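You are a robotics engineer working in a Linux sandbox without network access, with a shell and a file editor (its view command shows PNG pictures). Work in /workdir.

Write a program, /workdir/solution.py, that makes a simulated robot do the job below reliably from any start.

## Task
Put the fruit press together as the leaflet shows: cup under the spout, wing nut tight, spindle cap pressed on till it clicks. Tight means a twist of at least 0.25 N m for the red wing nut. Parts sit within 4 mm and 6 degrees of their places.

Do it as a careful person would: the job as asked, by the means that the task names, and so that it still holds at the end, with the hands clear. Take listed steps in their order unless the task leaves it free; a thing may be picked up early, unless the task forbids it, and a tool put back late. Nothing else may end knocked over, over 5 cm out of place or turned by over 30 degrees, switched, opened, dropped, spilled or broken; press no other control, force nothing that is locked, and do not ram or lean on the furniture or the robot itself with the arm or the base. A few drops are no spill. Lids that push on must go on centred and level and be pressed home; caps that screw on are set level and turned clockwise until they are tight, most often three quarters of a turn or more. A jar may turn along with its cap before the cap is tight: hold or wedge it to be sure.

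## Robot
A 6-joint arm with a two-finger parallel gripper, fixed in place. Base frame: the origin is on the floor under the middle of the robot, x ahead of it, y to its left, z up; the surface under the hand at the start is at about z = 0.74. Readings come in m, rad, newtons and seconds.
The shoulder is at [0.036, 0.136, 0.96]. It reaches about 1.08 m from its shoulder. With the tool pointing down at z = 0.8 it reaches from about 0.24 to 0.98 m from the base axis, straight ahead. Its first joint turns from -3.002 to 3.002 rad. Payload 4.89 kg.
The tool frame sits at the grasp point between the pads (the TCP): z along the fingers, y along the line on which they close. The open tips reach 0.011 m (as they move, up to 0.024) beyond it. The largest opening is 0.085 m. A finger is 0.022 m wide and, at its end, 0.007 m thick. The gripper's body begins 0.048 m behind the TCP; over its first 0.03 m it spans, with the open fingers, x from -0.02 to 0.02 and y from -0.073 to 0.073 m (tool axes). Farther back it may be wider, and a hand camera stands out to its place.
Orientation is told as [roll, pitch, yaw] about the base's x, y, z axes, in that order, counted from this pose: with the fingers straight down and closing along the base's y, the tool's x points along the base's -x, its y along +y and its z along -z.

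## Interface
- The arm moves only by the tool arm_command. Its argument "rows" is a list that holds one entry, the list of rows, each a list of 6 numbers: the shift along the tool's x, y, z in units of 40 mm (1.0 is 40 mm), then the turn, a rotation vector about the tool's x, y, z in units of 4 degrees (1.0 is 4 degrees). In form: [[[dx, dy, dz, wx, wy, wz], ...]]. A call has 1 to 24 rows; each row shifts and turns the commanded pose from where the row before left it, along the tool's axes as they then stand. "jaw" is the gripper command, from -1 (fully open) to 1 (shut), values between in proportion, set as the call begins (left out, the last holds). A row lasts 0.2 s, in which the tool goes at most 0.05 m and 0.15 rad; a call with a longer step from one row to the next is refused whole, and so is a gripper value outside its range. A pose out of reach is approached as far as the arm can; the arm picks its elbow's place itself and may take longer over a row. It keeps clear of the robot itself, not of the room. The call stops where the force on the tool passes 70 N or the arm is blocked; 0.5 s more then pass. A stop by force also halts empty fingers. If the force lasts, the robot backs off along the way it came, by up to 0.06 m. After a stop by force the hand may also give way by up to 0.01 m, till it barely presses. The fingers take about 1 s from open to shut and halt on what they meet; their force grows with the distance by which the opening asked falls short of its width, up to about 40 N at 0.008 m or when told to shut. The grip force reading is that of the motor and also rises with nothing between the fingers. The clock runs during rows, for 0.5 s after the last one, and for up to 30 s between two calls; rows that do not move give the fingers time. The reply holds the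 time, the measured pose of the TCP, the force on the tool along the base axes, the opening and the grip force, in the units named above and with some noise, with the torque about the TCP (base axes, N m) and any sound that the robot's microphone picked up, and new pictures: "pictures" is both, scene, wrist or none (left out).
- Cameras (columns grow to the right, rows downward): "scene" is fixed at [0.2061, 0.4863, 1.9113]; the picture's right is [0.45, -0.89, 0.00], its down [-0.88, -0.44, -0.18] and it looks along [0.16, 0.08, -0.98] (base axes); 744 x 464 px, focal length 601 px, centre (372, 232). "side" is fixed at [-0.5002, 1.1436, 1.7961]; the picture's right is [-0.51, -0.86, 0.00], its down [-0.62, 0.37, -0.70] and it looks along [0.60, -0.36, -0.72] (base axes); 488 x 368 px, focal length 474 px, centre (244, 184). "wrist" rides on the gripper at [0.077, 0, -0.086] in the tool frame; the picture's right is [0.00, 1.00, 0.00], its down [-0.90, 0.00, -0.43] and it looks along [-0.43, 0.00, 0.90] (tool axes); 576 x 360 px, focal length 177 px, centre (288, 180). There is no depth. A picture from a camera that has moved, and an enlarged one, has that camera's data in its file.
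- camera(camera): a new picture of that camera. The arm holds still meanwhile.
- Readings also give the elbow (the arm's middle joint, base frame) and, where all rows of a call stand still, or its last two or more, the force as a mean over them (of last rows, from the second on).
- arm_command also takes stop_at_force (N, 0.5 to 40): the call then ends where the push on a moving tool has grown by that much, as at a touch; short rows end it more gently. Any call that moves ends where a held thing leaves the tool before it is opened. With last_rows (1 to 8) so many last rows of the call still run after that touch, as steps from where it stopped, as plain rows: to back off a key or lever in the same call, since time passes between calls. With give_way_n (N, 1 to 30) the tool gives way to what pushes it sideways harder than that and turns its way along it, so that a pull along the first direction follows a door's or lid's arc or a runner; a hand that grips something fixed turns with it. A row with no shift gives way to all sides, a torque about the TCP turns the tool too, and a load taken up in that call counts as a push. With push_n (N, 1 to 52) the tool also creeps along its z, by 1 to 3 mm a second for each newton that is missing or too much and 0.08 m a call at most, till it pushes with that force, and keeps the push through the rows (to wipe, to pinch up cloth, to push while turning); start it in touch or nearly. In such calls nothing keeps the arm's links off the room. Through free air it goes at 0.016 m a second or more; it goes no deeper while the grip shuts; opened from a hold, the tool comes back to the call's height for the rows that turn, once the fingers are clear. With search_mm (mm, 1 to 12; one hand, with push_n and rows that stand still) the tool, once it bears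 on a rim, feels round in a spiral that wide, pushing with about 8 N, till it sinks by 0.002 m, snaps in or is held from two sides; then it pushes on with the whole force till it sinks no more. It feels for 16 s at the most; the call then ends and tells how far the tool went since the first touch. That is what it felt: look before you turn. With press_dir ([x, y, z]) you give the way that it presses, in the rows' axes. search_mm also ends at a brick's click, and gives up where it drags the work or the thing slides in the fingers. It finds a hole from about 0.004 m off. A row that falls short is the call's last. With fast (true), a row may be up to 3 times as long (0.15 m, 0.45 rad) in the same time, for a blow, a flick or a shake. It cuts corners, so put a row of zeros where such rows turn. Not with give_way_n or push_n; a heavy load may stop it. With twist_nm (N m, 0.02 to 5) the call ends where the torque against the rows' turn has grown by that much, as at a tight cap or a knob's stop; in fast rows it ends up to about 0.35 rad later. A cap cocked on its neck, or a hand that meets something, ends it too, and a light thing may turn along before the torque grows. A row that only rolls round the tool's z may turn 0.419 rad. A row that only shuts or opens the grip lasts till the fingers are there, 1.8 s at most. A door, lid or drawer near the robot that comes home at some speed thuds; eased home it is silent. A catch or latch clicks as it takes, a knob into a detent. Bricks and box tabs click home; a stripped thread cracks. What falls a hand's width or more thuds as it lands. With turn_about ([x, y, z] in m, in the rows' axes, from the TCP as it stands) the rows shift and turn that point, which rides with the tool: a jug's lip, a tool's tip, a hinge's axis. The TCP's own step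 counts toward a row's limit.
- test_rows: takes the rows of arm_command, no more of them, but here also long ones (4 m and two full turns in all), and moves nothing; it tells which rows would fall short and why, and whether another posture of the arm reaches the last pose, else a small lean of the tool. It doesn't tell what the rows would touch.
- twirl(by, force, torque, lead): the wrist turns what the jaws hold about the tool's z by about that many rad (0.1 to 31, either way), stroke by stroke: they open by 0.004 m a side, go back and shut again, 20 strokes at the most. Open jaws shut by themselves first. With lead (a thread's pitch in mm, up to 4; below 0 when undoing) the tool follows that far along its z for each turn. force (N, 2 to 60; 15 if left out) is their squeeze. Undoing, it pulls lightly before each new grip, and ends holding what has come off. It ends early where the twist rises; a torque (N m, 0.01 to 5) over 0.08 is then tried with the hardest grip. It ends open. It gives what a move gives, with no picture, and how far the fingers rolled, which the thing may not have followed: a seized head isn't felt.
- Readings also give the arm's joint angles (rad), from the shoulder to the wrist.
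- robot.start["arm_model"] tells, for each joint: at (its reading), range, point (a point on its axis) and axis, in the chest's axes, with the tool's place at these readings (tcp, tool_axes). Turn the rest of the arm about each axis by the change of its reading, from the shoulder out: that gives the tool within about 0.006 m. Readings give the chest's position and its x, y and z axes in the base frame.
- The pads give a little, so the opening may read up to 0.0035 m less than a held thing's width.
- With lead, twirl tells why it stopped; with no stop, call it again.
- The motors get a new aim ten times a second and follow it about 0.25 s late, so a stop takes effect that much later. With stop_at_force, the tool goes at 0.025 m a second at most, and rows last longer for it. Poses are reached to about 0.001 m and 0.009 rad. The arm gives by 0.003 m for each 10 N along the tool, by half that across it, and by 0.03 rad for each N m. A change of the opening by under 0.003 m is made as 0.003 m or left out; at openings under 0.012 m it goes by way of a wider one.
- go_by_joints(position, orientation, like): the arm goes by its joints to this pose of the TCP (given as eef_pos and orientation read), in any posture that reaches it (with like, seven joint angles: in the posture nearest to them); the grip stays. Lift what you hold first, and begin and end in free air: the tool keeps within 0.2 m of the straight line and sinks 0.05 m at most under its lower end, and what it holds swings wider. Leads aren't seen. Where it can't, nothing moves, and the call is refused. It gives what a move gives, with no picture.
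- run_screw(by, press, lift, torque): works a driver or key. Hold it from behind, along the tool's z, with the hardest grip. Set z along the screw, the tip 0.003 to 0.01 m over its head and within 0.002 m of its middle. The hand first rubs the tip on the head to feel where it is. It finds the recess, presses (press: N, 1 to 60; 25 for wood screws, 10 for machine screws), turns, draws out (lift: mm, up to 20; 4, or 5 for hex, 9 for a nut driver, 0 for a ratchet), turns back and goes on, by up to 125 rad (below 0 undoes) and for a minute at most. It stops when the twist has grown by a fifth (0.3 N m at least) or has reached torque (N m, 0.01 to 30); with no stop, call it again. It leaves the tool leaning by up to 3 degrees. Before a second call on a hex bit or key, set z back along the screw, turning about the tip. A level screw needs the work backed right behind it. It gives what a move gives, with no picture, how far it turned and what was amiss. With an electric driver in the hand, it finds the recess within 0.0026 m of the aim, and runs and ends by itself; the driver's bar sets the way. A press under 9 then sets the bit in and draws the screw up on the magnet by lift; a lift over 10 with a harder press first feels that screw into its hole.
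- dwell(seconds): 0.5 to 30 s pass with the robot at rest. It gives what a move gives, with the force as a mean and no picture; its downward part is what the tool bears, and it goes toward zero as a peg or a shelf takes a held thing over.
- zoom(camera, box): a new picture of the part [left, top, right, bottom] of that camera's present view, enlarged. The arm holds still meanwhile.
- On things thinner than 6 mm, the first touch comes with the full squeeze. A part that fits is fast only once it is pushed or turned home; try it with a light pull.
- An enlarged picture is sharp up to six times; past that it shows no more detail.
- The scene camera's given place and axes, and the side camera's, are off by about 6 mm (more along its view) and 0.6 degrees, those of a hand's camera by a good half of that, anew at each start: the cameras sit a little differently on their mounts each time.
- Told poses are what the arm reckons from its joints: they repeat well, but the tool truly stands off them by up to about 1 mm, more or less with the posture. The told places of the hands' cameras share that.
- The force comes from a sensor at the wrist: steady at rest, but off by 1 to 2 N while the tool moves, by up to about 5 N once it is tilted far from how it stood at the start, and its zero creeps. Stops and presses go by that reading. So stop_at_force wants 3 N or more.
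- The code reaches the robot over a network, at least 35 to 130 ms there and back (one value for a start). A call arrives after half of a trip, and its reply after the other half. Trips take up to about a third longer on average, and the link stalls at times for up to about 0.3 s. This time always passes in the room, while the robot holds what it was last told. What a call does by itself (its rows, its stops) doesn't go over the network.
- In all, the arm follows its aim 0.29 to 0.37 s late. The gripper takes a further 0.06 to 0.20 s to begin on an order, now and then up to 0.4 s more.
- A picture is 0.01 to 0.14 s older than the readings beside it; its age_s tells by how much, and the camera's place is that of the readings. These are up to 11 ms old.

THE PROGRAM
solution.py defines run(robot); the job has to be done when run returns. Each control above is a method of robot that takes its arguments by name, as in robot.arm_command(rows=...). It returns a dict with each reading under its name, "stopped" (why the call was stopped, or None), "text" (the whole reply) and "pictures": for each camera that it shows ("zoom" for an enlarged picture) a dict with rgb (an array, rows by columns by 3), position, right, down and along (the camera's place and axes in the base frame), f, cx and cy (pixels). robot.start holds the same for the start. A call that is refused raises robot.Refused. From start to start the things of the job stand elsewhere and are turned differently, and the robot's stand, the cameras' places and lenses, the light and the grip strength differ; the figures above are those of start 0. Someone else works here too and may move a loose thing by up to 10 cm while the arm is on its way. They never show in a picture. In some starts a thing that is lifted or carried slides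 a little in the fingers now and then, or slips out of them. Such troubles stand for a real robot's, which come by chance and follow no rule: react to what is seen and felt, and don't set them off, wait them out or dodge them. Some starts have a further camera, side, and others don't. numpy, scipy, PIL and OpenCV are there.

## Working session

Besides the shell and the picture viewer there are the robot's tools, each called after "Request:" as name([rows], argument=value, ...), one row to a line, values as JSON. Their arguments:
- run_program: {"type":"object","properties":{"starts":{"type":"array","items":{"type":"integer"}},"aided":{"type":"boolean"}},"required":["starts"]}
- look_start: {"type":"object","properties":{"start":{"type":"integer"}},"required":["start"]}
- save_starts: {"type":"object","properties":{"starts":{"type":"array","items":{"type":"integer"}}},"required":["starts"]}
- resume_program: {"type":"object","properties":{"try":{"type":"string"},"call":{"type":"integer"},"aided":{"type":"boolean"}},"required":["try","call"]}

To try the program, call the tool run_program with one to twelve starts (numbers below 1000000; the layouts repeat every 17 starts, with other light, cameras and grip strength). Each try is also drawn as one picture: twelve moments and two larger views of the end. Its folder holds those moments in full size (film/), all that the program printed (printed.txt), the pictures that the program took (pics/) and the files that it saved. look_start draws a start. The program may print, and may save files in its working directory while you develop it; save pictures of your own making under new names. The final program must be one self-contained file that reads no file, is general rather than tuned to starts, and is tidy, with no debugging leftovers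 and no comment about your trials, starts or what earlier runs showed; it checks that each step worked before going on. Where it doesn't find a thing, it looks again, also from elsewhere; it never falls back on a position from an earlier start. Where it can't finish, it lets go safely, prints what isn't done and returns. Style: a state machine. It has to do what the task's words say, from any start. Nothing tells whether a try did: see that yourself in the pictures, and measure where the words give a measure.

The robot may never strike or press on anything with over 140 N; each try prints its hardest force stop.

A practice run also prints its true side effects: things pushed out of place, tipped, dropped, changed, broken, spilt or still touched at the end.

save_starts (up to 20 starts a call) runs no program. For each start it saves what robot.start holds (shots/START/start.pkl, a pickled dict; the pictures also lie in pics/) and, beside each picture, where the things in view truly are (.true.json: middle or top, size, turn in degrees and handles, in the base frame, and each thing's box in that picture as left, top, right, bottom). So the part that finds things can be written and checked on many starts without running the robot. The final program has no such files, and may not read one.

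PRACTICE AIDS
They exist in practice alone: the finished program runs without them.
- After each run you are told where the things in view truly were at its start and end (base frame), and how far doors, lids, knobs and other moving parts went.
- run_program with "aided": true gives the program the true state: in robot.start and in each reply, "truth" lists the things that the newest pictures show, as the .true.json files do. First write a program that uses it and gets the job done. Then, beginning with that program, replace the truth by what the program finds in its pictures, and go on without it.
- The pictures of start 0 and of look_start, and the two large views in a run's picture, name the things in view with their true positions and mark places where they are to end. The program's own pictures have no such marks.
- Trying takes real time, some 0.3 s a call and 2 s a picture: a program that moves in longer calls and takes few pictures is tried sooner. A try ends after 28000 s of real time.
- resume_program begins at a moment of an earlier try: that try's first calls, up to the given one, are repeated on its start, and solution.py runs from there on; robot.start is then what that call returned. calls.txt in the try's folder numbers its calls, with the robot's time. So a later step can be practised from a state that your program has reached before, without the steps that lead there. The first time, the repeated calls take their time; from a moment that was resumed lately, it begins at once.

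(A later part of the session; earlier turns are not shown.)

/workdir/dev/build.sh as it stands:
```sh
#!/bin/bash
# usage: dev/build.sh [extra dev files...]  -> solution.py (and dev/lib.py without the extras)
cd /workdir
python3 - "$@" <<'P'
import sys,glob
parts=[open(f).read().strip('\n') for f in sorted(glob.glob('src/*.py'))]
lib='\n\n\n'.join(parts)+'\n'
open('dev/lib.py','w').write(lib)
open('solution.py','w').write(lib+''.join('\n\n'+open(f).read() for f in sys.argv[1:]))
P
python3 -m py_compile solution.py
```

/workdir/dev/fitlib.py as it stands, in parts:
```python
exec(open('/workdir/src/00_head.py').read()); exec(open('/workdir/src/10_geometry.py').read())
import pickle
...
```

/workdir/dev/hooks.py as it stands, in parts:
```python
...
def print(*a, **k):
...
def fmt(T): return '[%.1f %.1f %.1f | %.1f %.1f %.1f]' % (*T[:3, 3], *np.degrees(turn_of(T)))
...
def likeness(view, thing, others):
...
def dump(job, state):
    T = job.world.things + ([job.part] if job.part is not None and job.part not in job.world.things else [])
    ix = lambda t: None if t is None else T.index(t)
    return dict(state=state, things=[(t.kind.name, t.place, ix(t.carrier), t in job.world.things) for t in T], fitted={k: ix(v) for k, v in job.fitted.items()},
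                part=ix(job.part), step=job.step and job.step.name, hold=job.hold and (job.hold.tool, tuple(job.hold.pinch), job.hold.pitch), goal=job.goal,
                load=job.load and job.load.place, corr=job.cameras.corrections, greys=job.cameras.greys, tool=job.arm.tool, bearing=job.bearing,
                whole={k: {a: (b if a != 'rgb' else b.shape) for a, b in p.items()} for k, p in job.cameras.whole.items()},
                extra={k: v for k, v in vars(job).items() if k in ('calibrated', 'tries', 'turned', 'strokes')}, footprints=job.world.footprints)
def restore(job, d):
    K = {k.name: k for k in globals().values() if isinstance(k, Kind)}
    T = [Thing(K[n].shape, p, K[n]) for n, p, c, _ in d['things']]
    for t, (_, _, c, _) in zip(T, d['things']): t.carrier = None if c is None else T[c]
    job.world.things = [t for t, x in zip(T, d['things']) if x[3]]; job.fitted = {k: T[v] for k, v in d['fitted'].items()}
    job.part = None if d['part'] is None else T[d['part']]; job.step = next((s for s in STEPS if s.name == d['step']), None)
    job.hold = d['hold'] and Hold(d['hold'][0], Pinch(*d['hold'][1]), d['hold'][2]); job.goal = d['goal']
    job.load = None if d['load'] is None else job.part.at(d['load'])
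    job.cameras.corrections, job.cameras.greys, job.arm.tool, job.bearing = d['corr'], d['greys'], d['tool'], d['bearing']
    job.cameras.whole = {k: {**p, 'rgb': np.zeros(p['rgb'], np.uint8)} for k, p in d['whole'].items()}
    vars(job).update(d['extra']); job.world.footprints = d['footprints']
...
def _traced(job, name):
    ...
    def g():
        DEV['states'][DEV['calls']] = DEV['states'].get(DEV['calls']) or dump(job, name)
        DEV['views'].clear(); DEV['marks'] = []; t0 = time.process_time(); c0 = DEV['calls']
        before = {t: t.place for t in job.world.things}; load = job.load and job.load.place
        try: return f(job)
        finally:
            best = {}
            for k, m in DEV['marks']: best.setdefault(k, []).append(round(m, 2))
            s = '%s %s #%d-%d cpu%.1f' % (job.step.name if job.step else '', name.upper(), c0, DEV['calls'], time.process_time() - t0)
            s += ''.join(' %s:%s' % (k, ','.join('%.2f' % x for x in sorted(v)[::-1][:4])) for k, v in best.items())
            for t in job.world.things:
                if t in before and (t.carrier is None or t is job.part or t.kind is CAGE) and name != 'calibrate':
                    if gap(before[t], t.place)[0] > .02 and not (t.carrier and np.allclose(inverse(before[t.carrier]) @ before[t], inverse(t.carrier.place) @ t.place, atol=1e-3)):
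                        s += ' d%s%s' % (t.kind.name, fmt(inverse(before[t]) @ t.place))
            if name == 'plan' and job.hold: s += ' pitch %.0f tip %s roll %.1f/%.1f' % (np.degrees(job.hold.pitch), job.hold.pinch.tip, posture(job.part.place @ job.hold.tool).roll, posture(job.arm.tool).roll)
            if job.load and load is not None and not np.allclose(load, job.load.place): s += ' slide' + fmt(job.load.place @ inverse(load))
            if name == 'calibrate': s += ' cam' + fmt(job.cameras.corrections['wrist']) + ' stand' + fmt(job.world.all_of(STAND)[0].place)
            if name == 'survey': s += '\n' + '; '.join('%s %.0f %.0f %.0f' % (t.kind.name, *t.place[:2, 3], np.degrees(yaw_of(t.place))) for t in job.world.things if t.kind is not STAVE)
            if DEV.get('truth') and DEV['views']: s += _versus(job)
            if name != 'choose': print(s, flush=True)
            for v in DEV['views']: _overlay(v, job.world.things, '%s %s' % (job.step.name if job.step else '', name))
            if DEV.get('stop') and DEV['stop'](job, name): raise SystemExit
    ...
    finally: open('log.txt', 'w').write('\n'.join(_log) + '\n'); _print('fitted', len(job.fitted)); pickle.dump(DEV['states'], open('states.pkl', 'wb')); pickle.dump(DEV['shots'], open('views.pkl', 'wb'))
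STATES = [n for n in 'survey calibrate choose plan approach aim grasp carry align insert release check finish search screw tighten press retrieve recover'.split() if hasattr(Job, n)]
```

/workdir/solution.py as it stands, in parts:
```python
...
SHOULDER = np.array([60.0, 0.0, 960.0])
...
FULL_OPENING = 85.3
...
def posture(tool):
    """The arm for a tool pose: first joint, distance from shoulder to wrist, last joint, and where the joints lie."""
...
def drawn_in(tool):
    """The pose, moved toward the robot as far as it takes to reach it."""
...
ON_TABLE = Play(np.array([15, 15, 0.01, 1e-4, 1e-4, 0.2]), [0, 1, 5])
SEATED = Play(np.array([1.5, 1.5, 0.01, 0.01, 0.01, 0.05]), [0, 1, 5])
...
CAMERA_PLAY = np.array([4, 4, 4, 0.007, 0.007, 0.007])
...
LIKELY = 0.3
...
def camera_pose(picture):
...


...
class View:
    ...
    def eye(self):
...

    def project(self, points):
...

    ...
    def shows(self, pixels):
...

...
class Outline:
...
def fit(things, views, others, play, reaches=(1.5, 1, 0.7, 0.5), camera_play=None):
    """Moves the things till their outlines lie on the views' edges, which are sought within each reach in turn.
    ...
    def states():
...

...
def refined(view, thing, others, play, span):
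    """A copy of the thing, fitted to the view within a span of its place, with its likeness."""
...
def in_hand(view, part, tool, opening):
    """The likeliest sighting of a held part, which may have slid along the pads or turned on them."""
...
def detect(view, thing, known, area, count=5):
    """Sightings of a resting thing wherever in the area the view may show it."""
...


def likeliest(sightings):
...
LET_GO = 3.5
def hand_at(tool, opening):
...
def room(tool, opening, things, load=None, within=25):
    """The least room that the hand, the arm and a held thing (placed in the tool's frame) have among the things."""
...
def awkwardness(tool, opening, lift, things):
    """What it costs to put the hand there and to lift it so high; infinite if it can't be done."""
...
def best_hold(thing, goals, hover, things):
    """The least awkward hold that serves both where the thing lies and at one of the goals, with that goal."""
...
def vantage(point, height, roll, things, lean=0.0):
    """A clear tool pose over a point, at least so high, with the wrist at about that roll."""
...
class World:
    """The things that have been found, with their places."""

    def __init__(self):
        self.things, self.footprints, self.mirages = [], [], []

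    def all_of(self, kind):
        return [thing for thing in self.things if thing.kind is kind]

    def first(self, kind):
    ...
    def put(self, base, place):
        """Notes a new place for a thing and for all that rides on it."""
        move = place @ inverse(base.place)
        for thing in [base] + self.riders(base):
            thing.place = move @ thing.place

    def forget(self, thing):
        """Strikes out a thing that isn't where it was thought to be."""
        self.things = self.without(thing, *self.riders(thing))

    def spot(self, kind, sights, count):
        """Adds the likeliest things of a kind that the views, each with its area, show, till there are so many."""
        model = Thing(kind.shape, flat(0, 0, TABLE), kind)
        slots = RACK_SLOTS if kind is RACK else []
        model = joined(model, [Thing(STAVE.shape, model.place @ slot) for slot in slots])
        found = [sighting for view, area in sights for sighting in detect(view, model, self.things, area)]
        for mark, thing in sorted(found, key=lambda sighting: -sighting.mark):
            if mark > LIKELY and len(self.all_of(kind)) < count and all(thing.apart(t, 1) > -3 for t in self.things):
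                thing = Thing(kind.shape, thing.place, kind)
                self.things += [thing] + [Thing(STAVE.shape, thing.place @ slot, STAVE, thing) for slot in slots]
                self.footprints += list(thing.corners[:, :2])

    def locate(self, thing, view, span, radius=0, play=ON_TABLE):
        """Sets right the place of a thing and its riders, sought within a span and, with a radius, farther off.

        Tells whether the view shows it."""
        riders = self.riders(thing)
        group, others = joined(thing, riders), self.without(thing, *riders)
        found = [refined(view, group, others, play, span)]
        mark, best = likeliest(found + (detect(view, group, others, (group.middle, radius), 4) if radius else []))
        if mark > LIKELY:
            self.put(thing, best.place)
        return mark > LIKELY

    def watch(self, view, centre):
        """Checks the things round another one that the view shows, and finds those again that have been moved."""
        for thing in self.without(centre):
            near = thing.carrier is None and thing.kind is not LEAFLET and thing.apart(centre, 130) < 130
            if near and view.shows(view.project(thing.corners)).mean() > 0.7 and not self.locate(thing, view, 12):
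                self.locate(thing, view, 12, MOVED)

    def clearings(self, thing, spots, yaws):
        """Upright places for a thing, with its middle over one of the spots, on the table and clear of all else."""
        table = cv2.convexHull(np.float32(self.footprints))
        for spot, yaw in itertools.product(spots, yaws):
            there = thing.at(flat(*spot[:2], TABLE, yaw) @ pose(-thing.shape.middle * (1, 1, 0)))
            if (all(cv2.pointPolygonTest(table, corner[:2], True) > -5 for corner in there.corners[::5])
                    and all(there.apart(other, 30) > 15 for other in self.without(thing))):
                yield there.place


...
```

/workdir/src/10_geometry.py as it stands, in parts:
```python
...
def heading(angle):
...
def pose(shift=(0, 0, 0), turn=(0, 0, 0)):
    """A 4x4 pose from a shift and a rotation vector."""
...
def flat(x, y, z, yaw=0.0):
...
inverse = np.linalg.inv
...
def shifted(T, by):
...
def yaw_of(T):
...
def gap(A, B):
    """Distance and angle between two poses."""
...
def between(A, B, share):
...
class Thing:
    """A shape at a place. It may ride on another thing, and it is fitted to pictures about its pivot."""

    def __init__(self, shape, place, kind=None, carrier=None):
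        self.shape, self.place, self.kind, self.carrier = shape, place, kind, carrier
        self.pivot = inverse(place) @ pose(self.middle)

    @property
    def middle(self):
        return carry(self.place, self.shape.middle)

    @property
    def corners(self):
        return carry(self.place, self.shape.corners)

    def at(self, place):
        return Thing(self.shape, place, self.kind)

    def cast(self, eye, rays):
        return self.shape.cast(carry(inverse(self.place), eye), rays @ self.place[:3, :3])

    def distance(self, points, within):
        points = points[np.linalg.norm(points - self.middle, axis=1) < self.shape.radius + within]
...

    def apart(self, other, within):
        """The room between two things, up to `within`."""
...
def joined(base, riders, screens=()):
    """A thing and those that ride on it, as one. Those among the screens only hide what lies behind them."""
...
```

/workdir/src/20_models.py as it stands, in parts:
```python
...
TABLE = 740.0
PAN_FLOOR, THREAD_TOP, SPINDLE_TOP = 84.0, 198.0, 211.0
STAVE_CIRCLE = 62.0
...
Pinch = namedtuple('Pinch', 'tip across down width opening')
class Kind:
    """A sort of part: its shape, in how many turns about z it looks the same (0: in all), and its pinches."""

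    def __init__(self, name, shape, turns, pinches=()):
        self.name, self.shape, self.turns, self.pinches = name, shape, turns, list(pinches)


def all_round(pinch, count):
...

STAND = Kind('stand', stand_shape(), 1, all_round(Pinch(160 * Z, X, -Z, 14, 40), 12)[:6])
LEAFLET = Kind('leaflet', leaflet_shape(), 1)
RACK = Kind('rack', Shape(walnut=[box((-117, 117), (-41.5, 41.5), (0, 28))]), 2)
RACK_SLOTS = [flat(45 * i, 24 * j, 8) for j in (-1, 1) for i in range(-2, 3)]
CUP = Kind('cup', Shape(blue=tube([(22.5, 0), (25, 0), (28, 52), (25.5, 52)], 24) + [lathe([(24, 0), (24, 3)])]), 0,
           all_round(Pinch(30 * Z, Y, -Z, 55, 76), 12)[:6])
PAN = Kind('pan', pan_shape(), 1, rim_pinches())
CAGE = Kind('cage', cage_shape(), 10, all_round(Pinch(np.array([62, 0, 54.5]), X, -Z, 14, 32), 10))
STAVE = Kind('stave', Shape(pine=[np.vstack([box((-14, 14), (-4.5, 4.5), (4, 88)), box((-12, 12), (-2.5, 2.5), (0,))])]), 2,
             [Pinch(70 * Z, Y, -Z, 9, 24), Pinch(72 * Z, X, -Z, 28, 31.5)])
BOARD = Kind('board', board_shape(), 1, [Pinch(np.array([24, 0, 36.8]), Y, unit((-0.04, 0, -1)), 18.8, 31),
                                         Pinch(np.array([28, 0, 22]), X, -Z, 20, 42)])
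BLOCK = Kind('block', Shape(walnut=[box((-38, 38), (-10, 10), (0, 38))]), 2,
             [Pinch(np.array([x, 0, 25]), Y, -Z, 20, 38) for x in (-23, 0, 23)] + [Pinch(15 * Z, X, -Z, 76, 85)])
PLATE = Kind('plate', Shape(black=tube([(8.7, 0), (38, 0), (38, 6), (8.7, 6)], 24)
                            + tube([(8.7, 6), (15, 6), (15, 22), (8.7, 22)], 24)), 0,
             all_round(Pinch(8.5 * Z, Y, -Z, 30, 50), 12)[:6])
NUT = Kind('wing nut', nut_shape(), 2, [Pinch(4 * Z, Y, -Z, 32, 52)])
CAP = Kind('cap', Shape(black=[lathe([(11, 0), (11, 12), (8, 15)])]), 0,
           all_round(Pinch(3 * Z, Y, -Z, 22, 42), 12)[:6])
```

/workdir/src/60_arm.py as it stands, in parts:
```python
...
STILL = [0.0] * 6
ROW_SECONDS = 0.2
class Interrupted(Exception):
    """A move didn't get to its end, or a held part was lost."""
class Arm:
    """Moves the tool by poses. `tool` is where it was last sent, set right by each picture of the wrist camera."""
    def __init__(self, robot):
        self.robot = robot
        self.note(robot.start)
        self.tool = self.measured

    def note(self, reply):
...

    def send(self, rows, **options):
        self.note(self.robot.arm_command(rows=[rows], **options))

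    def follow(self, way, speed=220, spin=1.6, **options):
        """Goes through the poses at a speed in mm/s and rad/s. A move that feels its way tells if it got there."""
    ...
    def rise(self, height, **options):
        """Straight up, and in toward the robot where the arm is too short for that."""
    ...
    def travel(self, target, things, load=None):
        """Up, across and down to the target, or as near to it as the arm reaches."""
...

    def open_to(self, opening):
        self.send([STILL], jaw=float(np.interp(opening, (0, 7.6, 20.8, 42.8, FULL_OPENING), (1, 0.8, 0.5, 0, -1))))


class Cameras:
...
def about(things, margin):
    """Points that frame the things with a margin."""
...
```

```bash
cd /workdir; python3 - <<'E'
def sub(f,a,b,n=1):
    s=open(f).read(); assert s.count(a)>=1,(f,a); open(f,'w').write(s.replace(a,b) if n==0 else s.replace(a,b,n))
a='src/60_arm.py'
sub(a,'''        self.robot = robot
        self.note(robot.start)''','''        self.robot, self.pinched_to = robot, None
        self.note(robot.start)''')
sub(a,'''    def send(self, rows, **options):
        self.note(self.robot.arm_command(rows=[rows], **options))
''','''    @property
    def holding(self):
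        return self.pinched_to is not None and self.opening > self.pinched_to + 1.8

    def send(self, rows, **options):
        held = self.holding
        self.note(self.robot.arm_command(rows=[rows], **options))
        if held and not self.holding:
            self.tool = self.measured
            raise Interrupted('the part has left the fingers')
''')
sub(a,'''    def open_to(self, opening):
        self.send([STILL], jaw=float(np.interp(opening, (0, 7.6, 20.8, 42.8, FULL_OPENING), (1, 0.8, 0.5, 0, -1))))
''','''    def twist(self, angle, spin, **options):
        """Rolls the tool clockwise, and tells if it got that far."""
        count = min(int(abs(angle) / (spin * ROW_SECONDS)) + 1, 24)
        self.send([[0, 0, 0, 0, 0, float(angle / count / np.radians(4))]] * count, **options)
        self.tool = shifted(self.tool, (self.measured - self.tool)[2, 3] * Z) @ flat(0, 0, 0, yaw_of(inverse(self.tool) @ self.measured))
        return not self.reply['stopped']

    def open_to(self, opening):
        self.pinched_to = None
        self.send([STILL], jaw=float(np.interp(opening, (0, 7.6, 20.8, 42.8, FULL_OPENING), (1, 0.8, 0.5, 0, -1))))

    def pinch(self, width, squeeze):
        """Shuts the fingers on a thing, and tells if it is as wide as it should be."""
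        self.open_to(width - squeeze)
        self.pinched_to = max(width - squeeze, 0)
        return self.holding and abs(self.opening - width) < 4
''')
sub('src/20_models.py','''    """A sort of part: its shape, in how many turns about z it looks the same (0: in all), and its pinches."""

    def __init__(self, name, shape, turns, pinches=()):
        self.name, self.shape, self.turns, self.pinches = name, shape, turns, list(pinches)
''','''    """A sort of part: its shape, in how many turns about z it looks the same (0: in all), its pinches, and by
    how much the fingers are asked to shut on it."""

    def __init__(self, name, shape, turns, pinches=(), squeeze=8):
        self.name, self.shape, self.turns, self.pinches, self.squeeze = name, shape, turns, list(pinches), squeeze
''')
sub('src/20_models.py',"all_round(Pinch(30 * Z, Y, -Z, 55, 76), 12)[:6])","all_round(Pinch(30 * Z, Y, -Z, 55, 76), 12)[:6], squeeze=4)")
sub('src/20_models.py',"all_round(Pinch(160 * Z, X, -Z, 14, 40), 12)[:6])","[Pinch(140 * Z, heading(a), -Z, 14, 40) for a in (-0.4, 0, 0.4)])")
E
cat > src/65_world.py <<'E'
# ---------------------------------------------------------------- what is known of the table

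MOVED = 125.0


class World:
    """The things that have been found, with their places."""

    def __init__(self):
        self.things, self.footprints, self.mirages = [], [], []

    def all_of(self, kind):
        return [thing for thing in self.things if thing.kind is kind]

    def first(self, kind):
        return self.all_of(kind)[0]

    def without(self, *things):
        return [thing for thing in self.things if thing not in things]

    def riders(self, base):
        return [rider for thing in self.things if thing.carrier is base for rider in [thing] + self.riders(thing)]

    def put(self, base, place):
        """Notes a new place for a thing and for all that rides on it."""
        move = place @ inverse(base.place)
        for thing in [base] + self.riders(base):
            thing.place = move @ thing.place

    def take(self, thing):
        self.things = self.without(thing, *self.riders(thing))

    def refute(self, thing):
        """Strikes out a thing that isn't where it was thought to be."""
        self.take(thing)
        self.mirages.append(thing)

    def spot(self, kind, sights, count):
        """Adds the likeliest things of a kind that the views, each with its area, show, till there are so many."""
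        def coincide(a, b):
            return np.linalg.norm(a.middle - b.middle) < 15

        model = Thing(kind.shape, flat(0, 0, TABLE), kind)
        slots = RACK_SLOTS if kind is RACK else []
        model = joined(model, [Thing(STAVE.shape, model.place @ slot) for slot in slots])
        found = [sighting for view, area in sights for sighting in detect(view, model, self.things, area)]
        found.sort(key=lambda seen: sum(m.kind is kind and coincide(m, seen.thing) for m in self.mirages) - seen.mark)
        for mark, thing in found:
            free = all(thing.apart(other, 1) > -3 and not coincide(thing, other) for other in self.things)
            if free and mark > LIKELY and len(self.all_of(kind)) < count:
                thing = Thing(kind.shape, thing.place, kind)
                self.things += [thing] + [Thing(STAVE.shape, thing.place @ slot, STAVE, thing) for slot in slots]
                self.footprints += list(thing.corners[:, :2])

    def locate(self, thing, view, span, radius=0, play=ON_TABLE):
        """Sets right the place of a thing and its riders, sought within a span and, with a radius, farther off.

        Tells whether the view shows it. Of its riders, only the staves in its own slots count as part of it."""
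        riders = self.riders(thing)
        loose = [rider for rider in riders if rider.kind is not STAVE or rider.carrier is not thing]
        own, others = joined(thing, riders, loose), self.without(thing, *riders)
        found = [refined(view, own, others, play, span)]
        if radius:
            far = detect(view, joined(thing, riders), others, (own.middle, radius), 4)
            found += [refined(view, own.at(seen.place), others, play, 3) for _, seen in far] if loose else far
        mark, best = likeliest(found)
        if mark > LIKELY:
            self.put(thing, best.place)
        return mark > LIKELY

    def watch(self, view, centre):
        """Checks the things round another one that the view shows, and finds those again that have been moved."""
        for thing in self.without(centre):
            near = thing.carrier is None and thing.kind is not LEAFLET and thing.apart(centre, 130) < 130
            if near and view.shows(view.project(thing.corners)).mean() > 0.7 and not self.locate(thing, view, 12):
                self.locate(thing, view, 12, MOVED)

    def clearings(self, thing, spots, yaws, margin):
        """Upright places for a thing, with its middle over one of the spots, on the table and clear of all else."""
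        table = cv2.convexHull(np.float32(self.footprints))
        for spot, yaw in itertools.product(spots, yaws):
            there = thing.at(flat(*spot[:2], TABLE, yaw) @ pose(-thing.shape.middle * (1, 1, 0)))
            if (all(cv2.pointPolygonTest(table, corner[:2], True) > -5 for corner in there.corners[::5])
                    and all(there.apart(other, margin + 1) > margin for other in self.without(thing))):
                yield there.place
E
cat > src/70_job.py <<'E'
# ---------------------------------------------------------------- the job

# A step of the leaflet: the part, the part that it is set on, its place on that one, how far from that place it
# is aimed, and how high above it the part waits to be lined up. A step without a base sets a part down on the table.
Step = namedtuple('Step', 'name kind base place aim hover')

STEPS = [Step('cup', CUP, STAND, flat(124, 0, 16), 1.2 * X, 93),
         Step('pan', PAN, STAND, flat(0, 0, 80), 0 * X, 142),
         Step('cage', CAGE, PAN, flat(0, 0, 4), 0 * X, 34),
         *[Step(f'stave {i + 1}', STAVE, CAGE, flat(0, 0, 0, i * np.pi / 5) @ flat(STAVE_CIRCLE, 0, 0, np.pi / 2), 0 * X, 76)
           for i in range(10)],
         *[Step(f'board {i + 1}', BOARD, PAN, flat(0, 0, 4, i * np.pi), 0.6 * X, 136) for i in range(2)],
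         *[Step(f'block {i + 1}', BLOCK, PAN, flat(0, y, 40), 0 * X, 100) for i, y in enumerate((20, -20))],
         Step('plate', PLATE, STAND, flat(0, 0, 158), 0 * X, 63),
         Step('wing nut', NUT, STAND, flat(0, 0, 180), 0 * X, 41),
         Step('cap', CAP, STAND, flat(0, 0, SPINDLE_TOP - 11), 0 * X, 21)]

INVENTORY = {STAND: 1, RACK: 1, LEAFLET: 1, PAN: 1, CAGE: 1, CUP: 1, PLATE: 1, NUT: 1, BOARD: 2, BLOCK: 2, CAP: 1}
OVER_ALL = TABLE + SPINDLE_TOP + 18
EASY_REACH = 815.0
STROKE_END = 2.7
NUDGES = 1.3 * np.array([0 * X, X, -X, Y, -Y])


class GiveUp(Exception):
    """The job can't be finished."""


def reach_of(point):
    return np.linalg.norm((point - SHOULDER)[:2])


class Job:
    """A state machine: each state is a method that returns the next state, or None at the end."""

    def __init__(self, robot):
        self.robot, self.arm, self.world = robot, Arm(robot), World()
        self.cameras = Cameras(robot, self.arm)
        self.fitted, self.tries, self.calibrated = {}, Counter(), False
        self.step = self.part = self.hold = self.goal = self.load = None
        scene = camera_pose(robot.start['pictures']['scene'])
        aim = scene[:3, 3] + scene[:3, 2] * (TABLE - scene[2, 3]) / scene[2, 2]
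        self.bearing = np.arctan2(aim[1], aim[0])

    def run(self):
        state = self.survey
        while state:
            try:
                state = state()
            except (Interrupted, self.robot.Refused):
                state = self.recover
            except GiveUp as reason:
                print(f'Giving up: {reason}.')
                state = self.abandon

    def count(self, what, most):
        self.tries[what] += 1
        if self.tries[what] > most:
            raise GiveUp(f'{what} too often')

    def seat(self, step=None):
        step = step or self.step
        return self.world.first(step.base).place @ step.place if step.base else step.place

    def goals(self, step):
        """The places, all alike, that a step allows its part."""
        turns = step.kind.turns or 12
        return [self.seat(step) @ pose(step.aim, 2 * np.pi * i / turns * Z) for i in range(turns)]

    def target(self, above):
        """The tool pose that puts the held part so high above its goal."""
        return shifted(self.seat() @ self.goal @ inverse(self.load.place), above * Z)

    def height(self):
        """How high the held part is above its goal."""
        return self.arm.measured[2, 3] - self.target(0)[2, 3]

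    def over(self, place, height=0.0):
        """The pose from which the hand looks at the part at that place: clear above it, and at least so high."""
        tool = place @ self.hold.tool
        lowest = hand_at(tool, self.hold.pinch.width).corners[:, 2].min()
        lift = max(self.part.at(place).corners[:, 2].max() + 25, height) - lowest
        return drawn_in(tool @ pose(lift / tool[2, 2] * Z))

    def look(self, things, margin, camera='wrist'):
        view = self.cameras.look(camera, about(things, margin))
        view.screens += [self.load.at(self.arm.tool @ self.load.place)] if self.load else []
        return view

    def park(self, side):
        """Takes the arm out of the fixed cameras' way."""
        spot = SHOULDER + 500 * heading(self.bearing + 0.9 * side)
        self.arm.travel(vantage(spot, TABLE + 330, 0, self.world.things), self.world.things, self.load)

    def sights(self):
        """One set of views of the table after the other, each view with the area that it covers."""
        cameras, things = self.cameras, self.world.things
        centres = [760 * heading(self.bearing + side) + TABLE * Z for side in (-0.42, 0, 0.42)]
        for side, camera in itertools.product((-1, 1), ('scene', 'side')):
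            if camera in cameras.whole:
                self.park(side)
                yield [(cameras.look(camera), (centres[1], 650))]
                yield [(cameras.look(camera, [centre + 370 * heading(a) for a in range(6)]), (centre, 340))
                       for centre in centres]
        for roll, centre in itertools.product((0, 2.5), centres):
            self.arm.travel(vantage(centre, TABLE + 400, roll, things), things)
            yield [(cameras.look('wrist'), (centre, 340))]

    def seek(self, thing):
        """Looks from other places for a thing that wasn't where it was thought to be. Tells if it is found."""
        world = self.world
        for roll in -1.5, 1.5:
            self.arm.travel(vantage(thing.middle, TABLE + 400, roll, world.things), world.things, self.load)
            if world.locate(thing, self.look([thing], 200), 12, 1.5 * MOVED):
                return True
        self.park(-1)
        return world.locate(thing, self.look([thing], 200, 'scene'), 12, 1.5 * MOVED)

    def adopt(self, step, part):
        """Takes up a step with that part, if some hold suits both ends of the part's way."""
        plan = best_hold(part, self.goals(step), step.hover, self.world.without(part))
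        if plan:
            self.step, self.part, (self.hold, goal) = step, part, plan
            if step.kind is NUT and step.base:
                goal = goal @ flat(0, 0, 0, posture(goal @ self.hold.tool).roll + STROKE_END)
            self.goal = inverse(self.seat()) @ goal
        return bool(plan)

    def adopt_detour(self, step, part):
        """Takes up setting a part down at a place from which it can be fitted, if there is one."""
        spots = [SHOULDER + r * heading(self.bearing + a) for r in range(520, 840, 40) for a in np.arange(-0.9, 0.9, 0.06)]
        spots.sort(key=lambda spot: np.linalg.norm((spot - part.middle)[:2]))
        yaws = yaw_of(part.place) + np.array([0, 1, -1, 2, -2, 3, -3, 4])[:8 if part.kind.turns else 1] * np.pi / 4
        for place in itertools.islice(self.world.clearings(part, spots, yaws, 35), 40):
            if (best_hold(part.at(place), self.goals(step), step.hover, self.world.without(part))
                    and self.adopt(Step('detour', part.kind, None, place, 0 * X, 20), part)):
                return True
        return False

    # The states.

    def survey(self):
        """Finds the things that aren't known."""
        def missing():
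            return [kind for kind, count in INVENTORY.items() if len(world.all_of(kind)) < count]

        world = self.world
        self.count('searched the table', 4)
        for sights in self.sights():
            for kind in missing():
                if (kind in (STAND, RACK, LEAFLET)) == (sights[0][1][1] > 500):
                    world.spot(kind, sights, INVENTORY[kind])
            if not missing():
                break
        if not world.all_of(STAND):
            raise GiveUp('the stand is nowhere to be seen')
        return self.choose if self.calibrated else self.calibrate

    def calibrate(self):
        """Looks at the stand from four sides to learn how the wrist camera truly sits on the hand."""
        world, cameras, stand = self.world, self.cameras, self.world.first(STAND)
        surveyed, views = stand.place, []
        self.arm.open_to(FULL_OPENING)
        for roll, height in itertools.cycle(((-2.3, 360), (-0.8, 270), (0.8, 360), (2.3, 270))):
            self.count('looked at the stand', 14)
            self.arm.travel(vantage(stand.middle, TABLE + height, roll, world.things), world.things)
            before, view = stand.place, self.look([stand], 50)
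            world.locate(stand, view, 15, MOVED)
            views = views + [view] if gap(before, stand.place)[0] < 20 else [view]
            if len(views) == 4:
                break
        fit([stand], views, world.things, ON_TABLE, (8, 6, 4))
        cameras.corrections['wrist'] = fit([stand], views, world.things, ON_TABLE, (6, 5, 4, 3, 2, 1.5, 1, 0.8), CAMERA_PLAY)
        if min(likeness(view, stand, world.things) for view in views) < LIKELY:
            cameras.corrections['wrist'] = np.eye(4)
            return self.calibrate
        offset = (stand.place - surveyed)[:3, 3]
        if np.linalg.norm(offset) < 25:
            cameras.corrections['scene'] = pose(offset @ camera_pose(cameras.whole['scene'])[:3, :3])
            for thing in world.without(stand):
                thing.place = shifted(thing.place, offset)
        self.calibrated = True
        return self.choose

    def choose(self):
        """Takes up the leaflet's next step, or first what it takes to make that step possible."""
        world, stand = self.world, self.world.first(STAND)
        pending = [step for step in STEPS if step.name not in self.fitted]
        if not pending:
            return self.finish
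        excess = reach_of(stand.place[:3, 3]) - EASY_REACH
        if excess > 0 and not self.fitted:
            inward = np.arctan2(*(SHOULDER - stand.place[:3, 3])[1::-1])
            spots = [stand.middle + max(44, excess) * heading(inward + a) for a in (0, 0.3, -0.3, 0.6, -0.6, 0.9, -0.9)]
            for place in world.clearings(stand, spots, [yaw_of(stand.place)], 10):
                if self.adopt(Step('stand nearer', STAND, None, place, 0 * X, 5), stand):
                    return self.approach

        step = max((step for step in pending if step.kind is pending[0].kind), key=lambda s: reach_of(self.seat(s)[:3, 3]))
        free = [thing for thing in world.all_of(step.kind) if thing not in self.fitted.values()]
        free.sort(key=lambda thing: (thing is not self.part, reach_of(thing.middle)))
        if not free:
            return self.survey
        if any(self.adopt(step, part) for part in free) or any(self.adopt_detour(step, part) for part in free):
            return self.approach
        raise GiveUp(f'the {step.kind.name} lies where the hand can\'t take it')

    def approach(self):
        """From above all things, makes sure of the part and of what stands round it."""
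        world, part = self.world, self.part
        self.count('went for the part', 10)
        self.arm.open_to(self.hold.pinch.opening)
        self.arm.travel(self.over(part.place, OVER_ALL), world.things)
        expected, base = part.place, part.bottom
        view = self.look([base], 110)
        if not (part.carrier and world.locate(base, view, 8) or world.locate(base, view, 12, MOVED)):
            if not self.seek(base):
                world.refute(base)
            return self.choose if world.all_of(STAND) else self.survey
        world.watch(view, base)
        distance, angle = gap(expected, part.place)
        cramped = awkwardness(part.place @ self.hold.tool, self.hold.pinch.opening, 25, world.without(part)) == np.inf
        return self.choose if distance > 25 or angle > 0.15 or cramped else self.aim

    def aim(self):
        """From close by, measures the part's place."""
        part = self.part
        self.arm.move(self.over(part.place))
        seen = self.world.locate(part, self.look([part], 25), 4, play=SEATED if part.carrier else ON_TABLE)
        return self.grasp if seen else self.approach

    def grasp(self):
        arm, part, pinch = self.arm, self.part, self.hold.pinch
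        tool, over = part.place @ self.hold.tool, self.over(part.place)
        arm.move(between(over, tool, 17 / gap(over, tool)[0]), speed=80)
        arm.move(tool, stop_at_force=6)
        if gap(arm.tool, tool)[0] > 2.5 or not arm.pinch(pinch.width, part.kind.squeeze):
            arm.open_to(pinch.opening)
            arm.move(over, speed=80)
            return self.approach
        self.world.take(part)
        self.load = part.at(inverse(arm.tool) @ part.place)
        arm.rise(min(25, self.step.hover), speed=40)
        return self.align if part.kind is STAND else self.carry

    def carry(self):
        """Takes the part to above its goal, and makes sure of what stands there before it goes lower."""
        arm, world, step = self.arm, self.world, self.step
        self.count('carried the part', 8)
        arm.travel(self.target(max(step.hover, OVER_ALL - self.seat()[2, 3] - 10)), world.things, self.load)
        if not step.base:
            clearing = self.part.at(self.seat())
            world.watch(self.look([clearing], 130), clearing)
        else:
            stand, expected = world.first(STAND), self.seat()
            view = self.look([stand], 110)
            if not (world.locate(stand, view, 4) or world.locate(stand, view, 4, MOVED) or self.seek(stand)):
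                raise GiveUp('the stand is nowhere to be seen')
            if gap(expected, self.seat())[0] > 20:
                return self.carry
        if gap(arm.tool, self.target(step.hover))[0] > 4:
            arm.travel(self.target(step.hover), world.things, self.load)
        return self.align

    def align(self):
        """Sees the part in the hand and its seat in one picture, and lines the two up."""
        arm, world, step = self.arm, self.world, self.step
        self.count('lined the part up', 10)
        view = self.look([self.load.at(arm.tool @ self.load.place), self.part.at(self.seat())], 40)
        mark, held = in_hand(view, view.screens.pop(), arm.tool, arm.opening)
        if mark > LIKELY:
            self.load.place = inverse(arm.tool) @ held.place
        view.screens.append(held)
        if step.base:
            world.locate(world.first(step.base), view, 0, play=SEATED)
        distance, angle = gap(arm.tool, self.target(step.hover))
        arm.move(self.target(step.hover), speed=50, spin=0.3)
        return self.align if step.base and (distance > 4 or angle > 0.05) else self.insert

    def insert(self):
        """Lowers the part till it bears on something; where that isn't its seat, tries a little to each side."""
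        arm, step, heights = self.arm, self.step, []
        allowed = {NUT: THREAD_TOP - 180 + 2, CAP: 8}.get(step.kind, 2.5) if step.base else 15
        for nudge in NUDGES:
            def aside(above):
                return shifted(self.target(above), carry(flat(0, 0, 0, yaw_of(self.seat() @ self.goal)), nudge))

            if heights:
                arm.follow([shifted(arm.tool, 2.5 * Z), aside(heights[-1] + 2.5)], speed=15)
            if self.height() < allowed + 6 or arm.move(aside(allowed + 5), speed=20, stop_at_force=5):
                arm.move(aside(-10), speed=7, stop_at_force=3.5)
            heights.append(self.height())
            print('   short %.1f' % heights[-1])
            if heights[-1] < allowed:
                break
        else:
            if np.ptp(heights) > 2 or heights[-1] > allowed + 10:
                arm.rise(step.hover - heights[-1], speed=40)
                return self.align
        return {NUT: self.screw, CAP: self.press}.get(step.kind, self.release) if step.base else self.release

    def screw(self):
        """Turns the nut clockwise as far as the wrist goes, following it down, and takes a new grip."""
        arm, pinch = self.arm, self.hold.pinch
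        self.count('turned the nut', 24)
        if not arm.twist(STROKE_END - posture(arm.tool).roll, 0.8, push_n=5, twist_nm=0.15):
            return self.tighten
        print('   short %.1f' % self.height())
        self.regrip()
        return self.screw

    def regrip(self):
        arm, pinch = self.arm, self.hold.pinch
        arm.open_to(pinch.opening)
        arm.rise(28, speed=80)
        arm.twist(-np.pi, 2)
        arm.move(shifted(arm.tool, -28 * Z), speed=50)
        arm.pinch(pinch.width, NUT.squeeze)

    def tighten(self):
        arm = self.arm
        print('   short %.1f' % self.height())
        if posture(arm.tool).roll > STROKE_END - 0.8:
            self.regrip()
        for _ in range(12):
            arm.twist(0.05, 0.1)
            print('   tq', arm.torque, posture(arm.tool).roll, self.height())
            if abs(arm.torque[2]) > 0.45:
                break
        return self.release

    def press(self):
        arm = self.arm
        for force in 10, 20, 30, 40:
            arm.send([STILL] * 8, push_n=force)
            print('   short %.1f' % self.height())
        arm.tool = arm.measured
        return self.release

    def release(self):
        arm, world, step, part, pinch = self.arm, self.world, self.step, self.part, self.hold.pinch
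        openings = np.linspace(pinch.opening, pinch.width + LET_GO, 4)
        arm.open_to(next((opening for opening in openings if room(arm.tool, opening, world.things) > 3), openings[-1]))
        part.place = shifted(arm.tool @ self.load.place, -self.height() * Z) if step.kind is NUT else self.seat() @ self.goal
        part.carrier, self.load = step.base and world.first(step.base), None
        world.things.append(part)
        arm.rise(self.over(part.place)[2, 3] - arm.tool[2, 3], speed=50)
        return self.check

    def check(self):
        """Sees if the part sits at its place."""
        world, step, part = self.world, self.step, self.part
        view, expected = self.look([part], 25), part.place
        seen = world.locate(part, view, 3, play=SEATED if step.base else ON_TABLE)
        print('   check', fmt(inverse(expected) @ part.place))
        if step.base:
            self.fitted[step.name] = part
            self.tries.clear()
        return self.choose

    def recover(self):
        """After a knock or the loss of a part, gets clear and takes stock."""
        arm = self.arm
        self.count('was interrupted', 5)
        self.cameras.look('wrist')
        arm.rise(max(TABLE + 300 - arm.tool[2, 3], 0), speed=80)
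        if self.load and arm.holding:
            return self.carry
        self.cameras.look('wrist')
        self.park(-1)
        self.cameras.look('scene')
        if self.load:
            raise GiveUp('lost')
        return self.choose if self.calibrated else self.survey

    def abandon(self):
        return None

    def finish(self):
        self.park(-1)
        return None


def run(robot):
    Job(robot).run()
E
python3 - <<'E'
def sub(f,a,b,n=1):
    s=open(f).read(); assert s.count(a)>=1,(f,a); open(f,'w').write(s.replace(a,b) if n==0 else s.replace(a,b,n))
sub('/workdir/src/10_geometry.py','''    def at(self, place):''','''    @property
    def bottom(self):
        """The thing itself, or the one on the table that bears it."""
        return self.carrier.bottom if self.carrier else self

    def at(self, place):''')
h='/workdir/dev/hooks.py'
sub(h,"if name == 'plan' and job.hold:","if name == 'choose' and job.hold:")
sub(h,"            if name != 'choose': print(s, flush=True)","            print(s, flush=True)")
sub(h,"'survey calibrate choose plan approach","'abandon survey calibrate choose approach")
sub(h,"load=job.load and job.load.place,","load=job.load and job.load.place, pinched=job.arm.pinched_to, stepdef=job.step and (job.step.name, job.step.kind.name, job.step.place, job.step.hover),")
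sub(h,"job.step = next((s for s in STEPS if s.name == d['step']), None)","job.step = next((s for s in STEPS if s.name == d['step']), d.get('stepdef') and Step(d['stepdef'][0], K[d['stepdef'][1]], None, d['stepdef'][2], 0 * X, d['stepdef'][3])); job.arm.pinched_to = d.get('pinched')")
E
cat > dev/x_short.py <<'E'
STEPS[:] = [s for s in STEPS if s.kind not in (CUP, STAVE, CAGE)]
E
dev/build.sh dev/hooks.py dev/x_short.py; python3 -m pyflakes solution.py 2>/dev/null | head
```

```text
(no output)
```

Request:
run_program(starts=[4,14,12], aided=true)

```text
start 4: the program ran to its end; ended at 184 s after 79 calls; force stops 0; side effects: none; picture: runs/012_start4/film.png
truly, at the start (base frame, m): press stand middle [0.364, 0.528, 0.845], turned -43.0 degrees; blue juice cup middle [0.489, 0.326, 0.766], turned -140.0 degrees; white juice pan middle [0.257, 0.902, 0.751], turned 133.0 degrees; hoop cage middle [0.197, 0.665, 0.773], turned 26.0 degrees; stave middle [0.673, 0.527, 0.792], turned -51.0 degrees; stave middle [0.702, 0.492, 0.792], turned -51.0 degrees; stave middle [0.73, 0.457, 0.792], turned -51.0 degrees; stave middle [0.758, 0.422, 0.792], turned -51.0 degrees; stave middle [0.787, 0.387, 0.792], turned -51.0 degrees; stave middle [0.71, 0.557, 0.792], turned -51.0 degrees; stave middle [0.739, 0.522, 0.792], turned -51.0 degrees; stave middle [0.767, 0.487, 0.792], turned -51.0 degrees; stave middle [0.796, 0.453, 0.792], turned -51.0 degrees; stave middle [0.824, 0.418, 0.792], turned -51.0 degrees; half-round pressing board middle [0.598, 0.397, 0.761], turned -46.0 degrees; pressing block middle [0.692, 0.325, 0.759], turned -10.0 degrees
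truly, at the end (base frame, m): press stand middle [0.364, 0.528, 0.845], turned -43.0 degrees; blue juice cup middle [0.489, 0.326, 0.766], turned -140.0 degrees; white juice pan middle [0.38, 0.544, 0.831], turned -44.0 degrees; hoop cage middle [0.197, 0.665, 0.773], turned 26.0 degrees; stave middle [0.673, 0.527, 0.792], turned -51.0 degrees; stave middle [0.702, 0.492, 0.792], turned -51.0 degrees; stave middle [0.73, 0.457, 0.792], turned -51.0 degrees; stave middle [0.758, 0.422, 0.792], turned -51.0 degrees; stave middle [0.787, 0.387, 0.792], turned -51.0 degrees; stave middle [0.71, 0.557, 0.792], turned -51.0 degrees; stave middle [0.739, 0.522, 0.792], turned -51.0 degrees; stave middle [0.767, 0.487, 0.792], turned -51.0 degrees; stave middle [0.796, 0.453, 0.792], turned -51.0 degrees; stave middle [0.824, 0.418, 0.792], turned -51.0 degrees; half-round pressing board middle [0.373, 0.536, 0.845], turned 137.0 degrees; pressing block middle [0.692, 0.325, 0.759], turned -10.0 degrees
Giving up: lost.
fitted 2

start 14: the program ran to its end; ended at 182 s after 78 calls; force stops 0; side effects: none; picture: runs/012_start14/film.png
truly, at the start (base frame, m): press stand middle [0.549, 0.648, 0.845], turned -44.0 degrees; blue juice cup middle [0.539, 0.448, 0.766], turned 43.0 degrees; white juice pan middle [0.158, 0.907, 0.751], turned -29.0 degrees; hoop cage middle [0.416, 0.857, 0.773], turned -106.0 degrees; stave middle [0.644, 0.559, 0.792], turned -45.0 degrees; stave middle [0.676, 0.528, 0.792], turned -45.0 degrees; stave middle [0.708, 0.496, 0.792], turned -45.0 degrees; stave middle [0.74, 0.464, 0.792], turned -45.0 degrees; stave middle [0.771, 0.432, 0.792], turned -45.0 degrees; stave middle [0.678, 0.593, 0.792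], turned -45.0 degrees; stave middle [0.71, 0.561, 0.792], turned -45.0 degrees; stave middle [0.742, 0.53, 0.792], turned -45.0 degrees; stave middle [0.774, 0.498, 0.792], turned -45.0 degrees; stave middle [0.805, 0.466, 0.792], turned -45.0 degrees; half-round pressing board middle [0.609, 0.497, 0.761], turned -40.0 degrees; pressing block middle [0.95, 0.495, 0.759], turned 41.0 degrees
truly, at the end (base frame, m): press stand middle [0.49, 0.673, 0.845], turned -27.0 degrees; blue juice cup middle [0.539, 0.448, 0.766], turned 43.0 degrees; white juice pan middle [0.501, 0.693, 0.831], turned -27.0 degrees; hoop cage middle [0.416, 0.857, 0.773], turned -106.0 degrees; stave middle [0.644, 0.559, 0.792], turned -45.0 degrees; stave middle [0.676, 0.528, 0.792], turned -45.0 degrees; stave middle [0.708, 0.496, 0.792], turned -45.0 degrees; stave middle [0.74, 0.464, 0.792], turned -45.0 degrees; stave middle [0.771, 0.432, 0.792], turned -45.0 degrees; stave middle [0.678, 0.593, 0.792], turned -45.0 degrees; stave middle [0.71, 0.561, 0.792], turned -45.0 degrees; stave middle [0.742, 0.53, 0.792], turned -45.0 degrees; stave middle [0.774, 0.498, 0.792], turned -45.0 degrees; stave middle [0.805, 0.466, 0.792], turned -45.0 degrees; half-round pressing board middle [0.609, 0.497, 0.761], turned -40.0 degrees; pressing block middle [0.95, 0.495, 0.759], turned 41.0 degrees
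Giving up: lost.
fitted 1

start 12: the program ran to its end; ended at 122 s after 48 calls; force stops 0; side effects: none; picture: runs/012_start12/film.png
truly, at the start (base frame, m): press stand middle [0.481, 0.623, 0.845], turned 79.0 degrees; blue juice cup middle [0.417, 0.396, 0.766], turned -78.0 degrees; white juice pan middle [0.247, 0.935, 0.751], turned 54.0 degrees; hoop cage middle [0.13, 0.769, 0.773], turned -42.0 degrees; stave middle [0.649, 0.491, 0.792], turned -44.0 degrees; stave middle [0.681, 0.459, 0.792], turned -44.0 degrees; stave middle [0.714, 0.428, 0.792], turned -44.0 degrees; stave middle [0.746, 0.397, 0.792], turned -44.0 degrees; stave middle [0.779, 0.366, 0.792], turned -44.0 degrees; stave middle [0.682, 0.525, 0.792], turned -44.0 degrees; stave middle [0.714, 0.494, 0.792], turned -44.0 degrees; stave middle [0.747, 0.463, 0.792], turned -44.0 degrees; stave middle [0.779, 0.432, 0.792], turned -44.0 degrees; stave middle [0.812, 0.401, 0.792], turned -44.0 degrees; half-round pressing board middle [0.882, 0.489, 0.761], turned 148.0 degrees; pressing block middle [0.681, 0.235, 0.759], turned -71.0 degrees
truly, at the end (base frame, m): press stand middle [0.481, 0.623, 0.845], turned 79.0 degrees; blue juice cup middle [0.417, 0.396, 0.766], turned -78.0 degrees; white juice pan middle [0.459, 0.627, 0.831], turned 79.0 degrees; hoop cage middle [0.13, 0.769, 0.773], turned -42.0 degrees; stave middle [0.649, 0.491, 0.792], turned -44.0 degrees; stave middle [0.681, 0.459, 0.792], turned -44.0 degrees; stave middle [0.714, 0.428, 0.792], turned -44.0 degrees; stave middle [0.746, 0.397, 0.792], turned -44.0 degrees; stave middle [0.779, 0.366, 0.792], turned -44.0 degrees; stave middle [0.682, 0.525, 0.792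], turned -44.0 degrees; stave middle [0.714, 0.494, 0.792], turned -44.0 degrees; stave middle [0.747, 0.463, 0.792], turned -44.0 degrees; stave middle [0.779, 0.432, 0.792], turned -44.0 degrees; stave middle [0.812, 0.401, 0.792], turned -44.0 degrees; half-round pressing board middle [0.882, 0.489, 0.761], turned 148.0 degrees; pressing block middle [0.681, 0.235, 0.759], turned -71.0 degrees
Giving up: lost.
fitted 1
```

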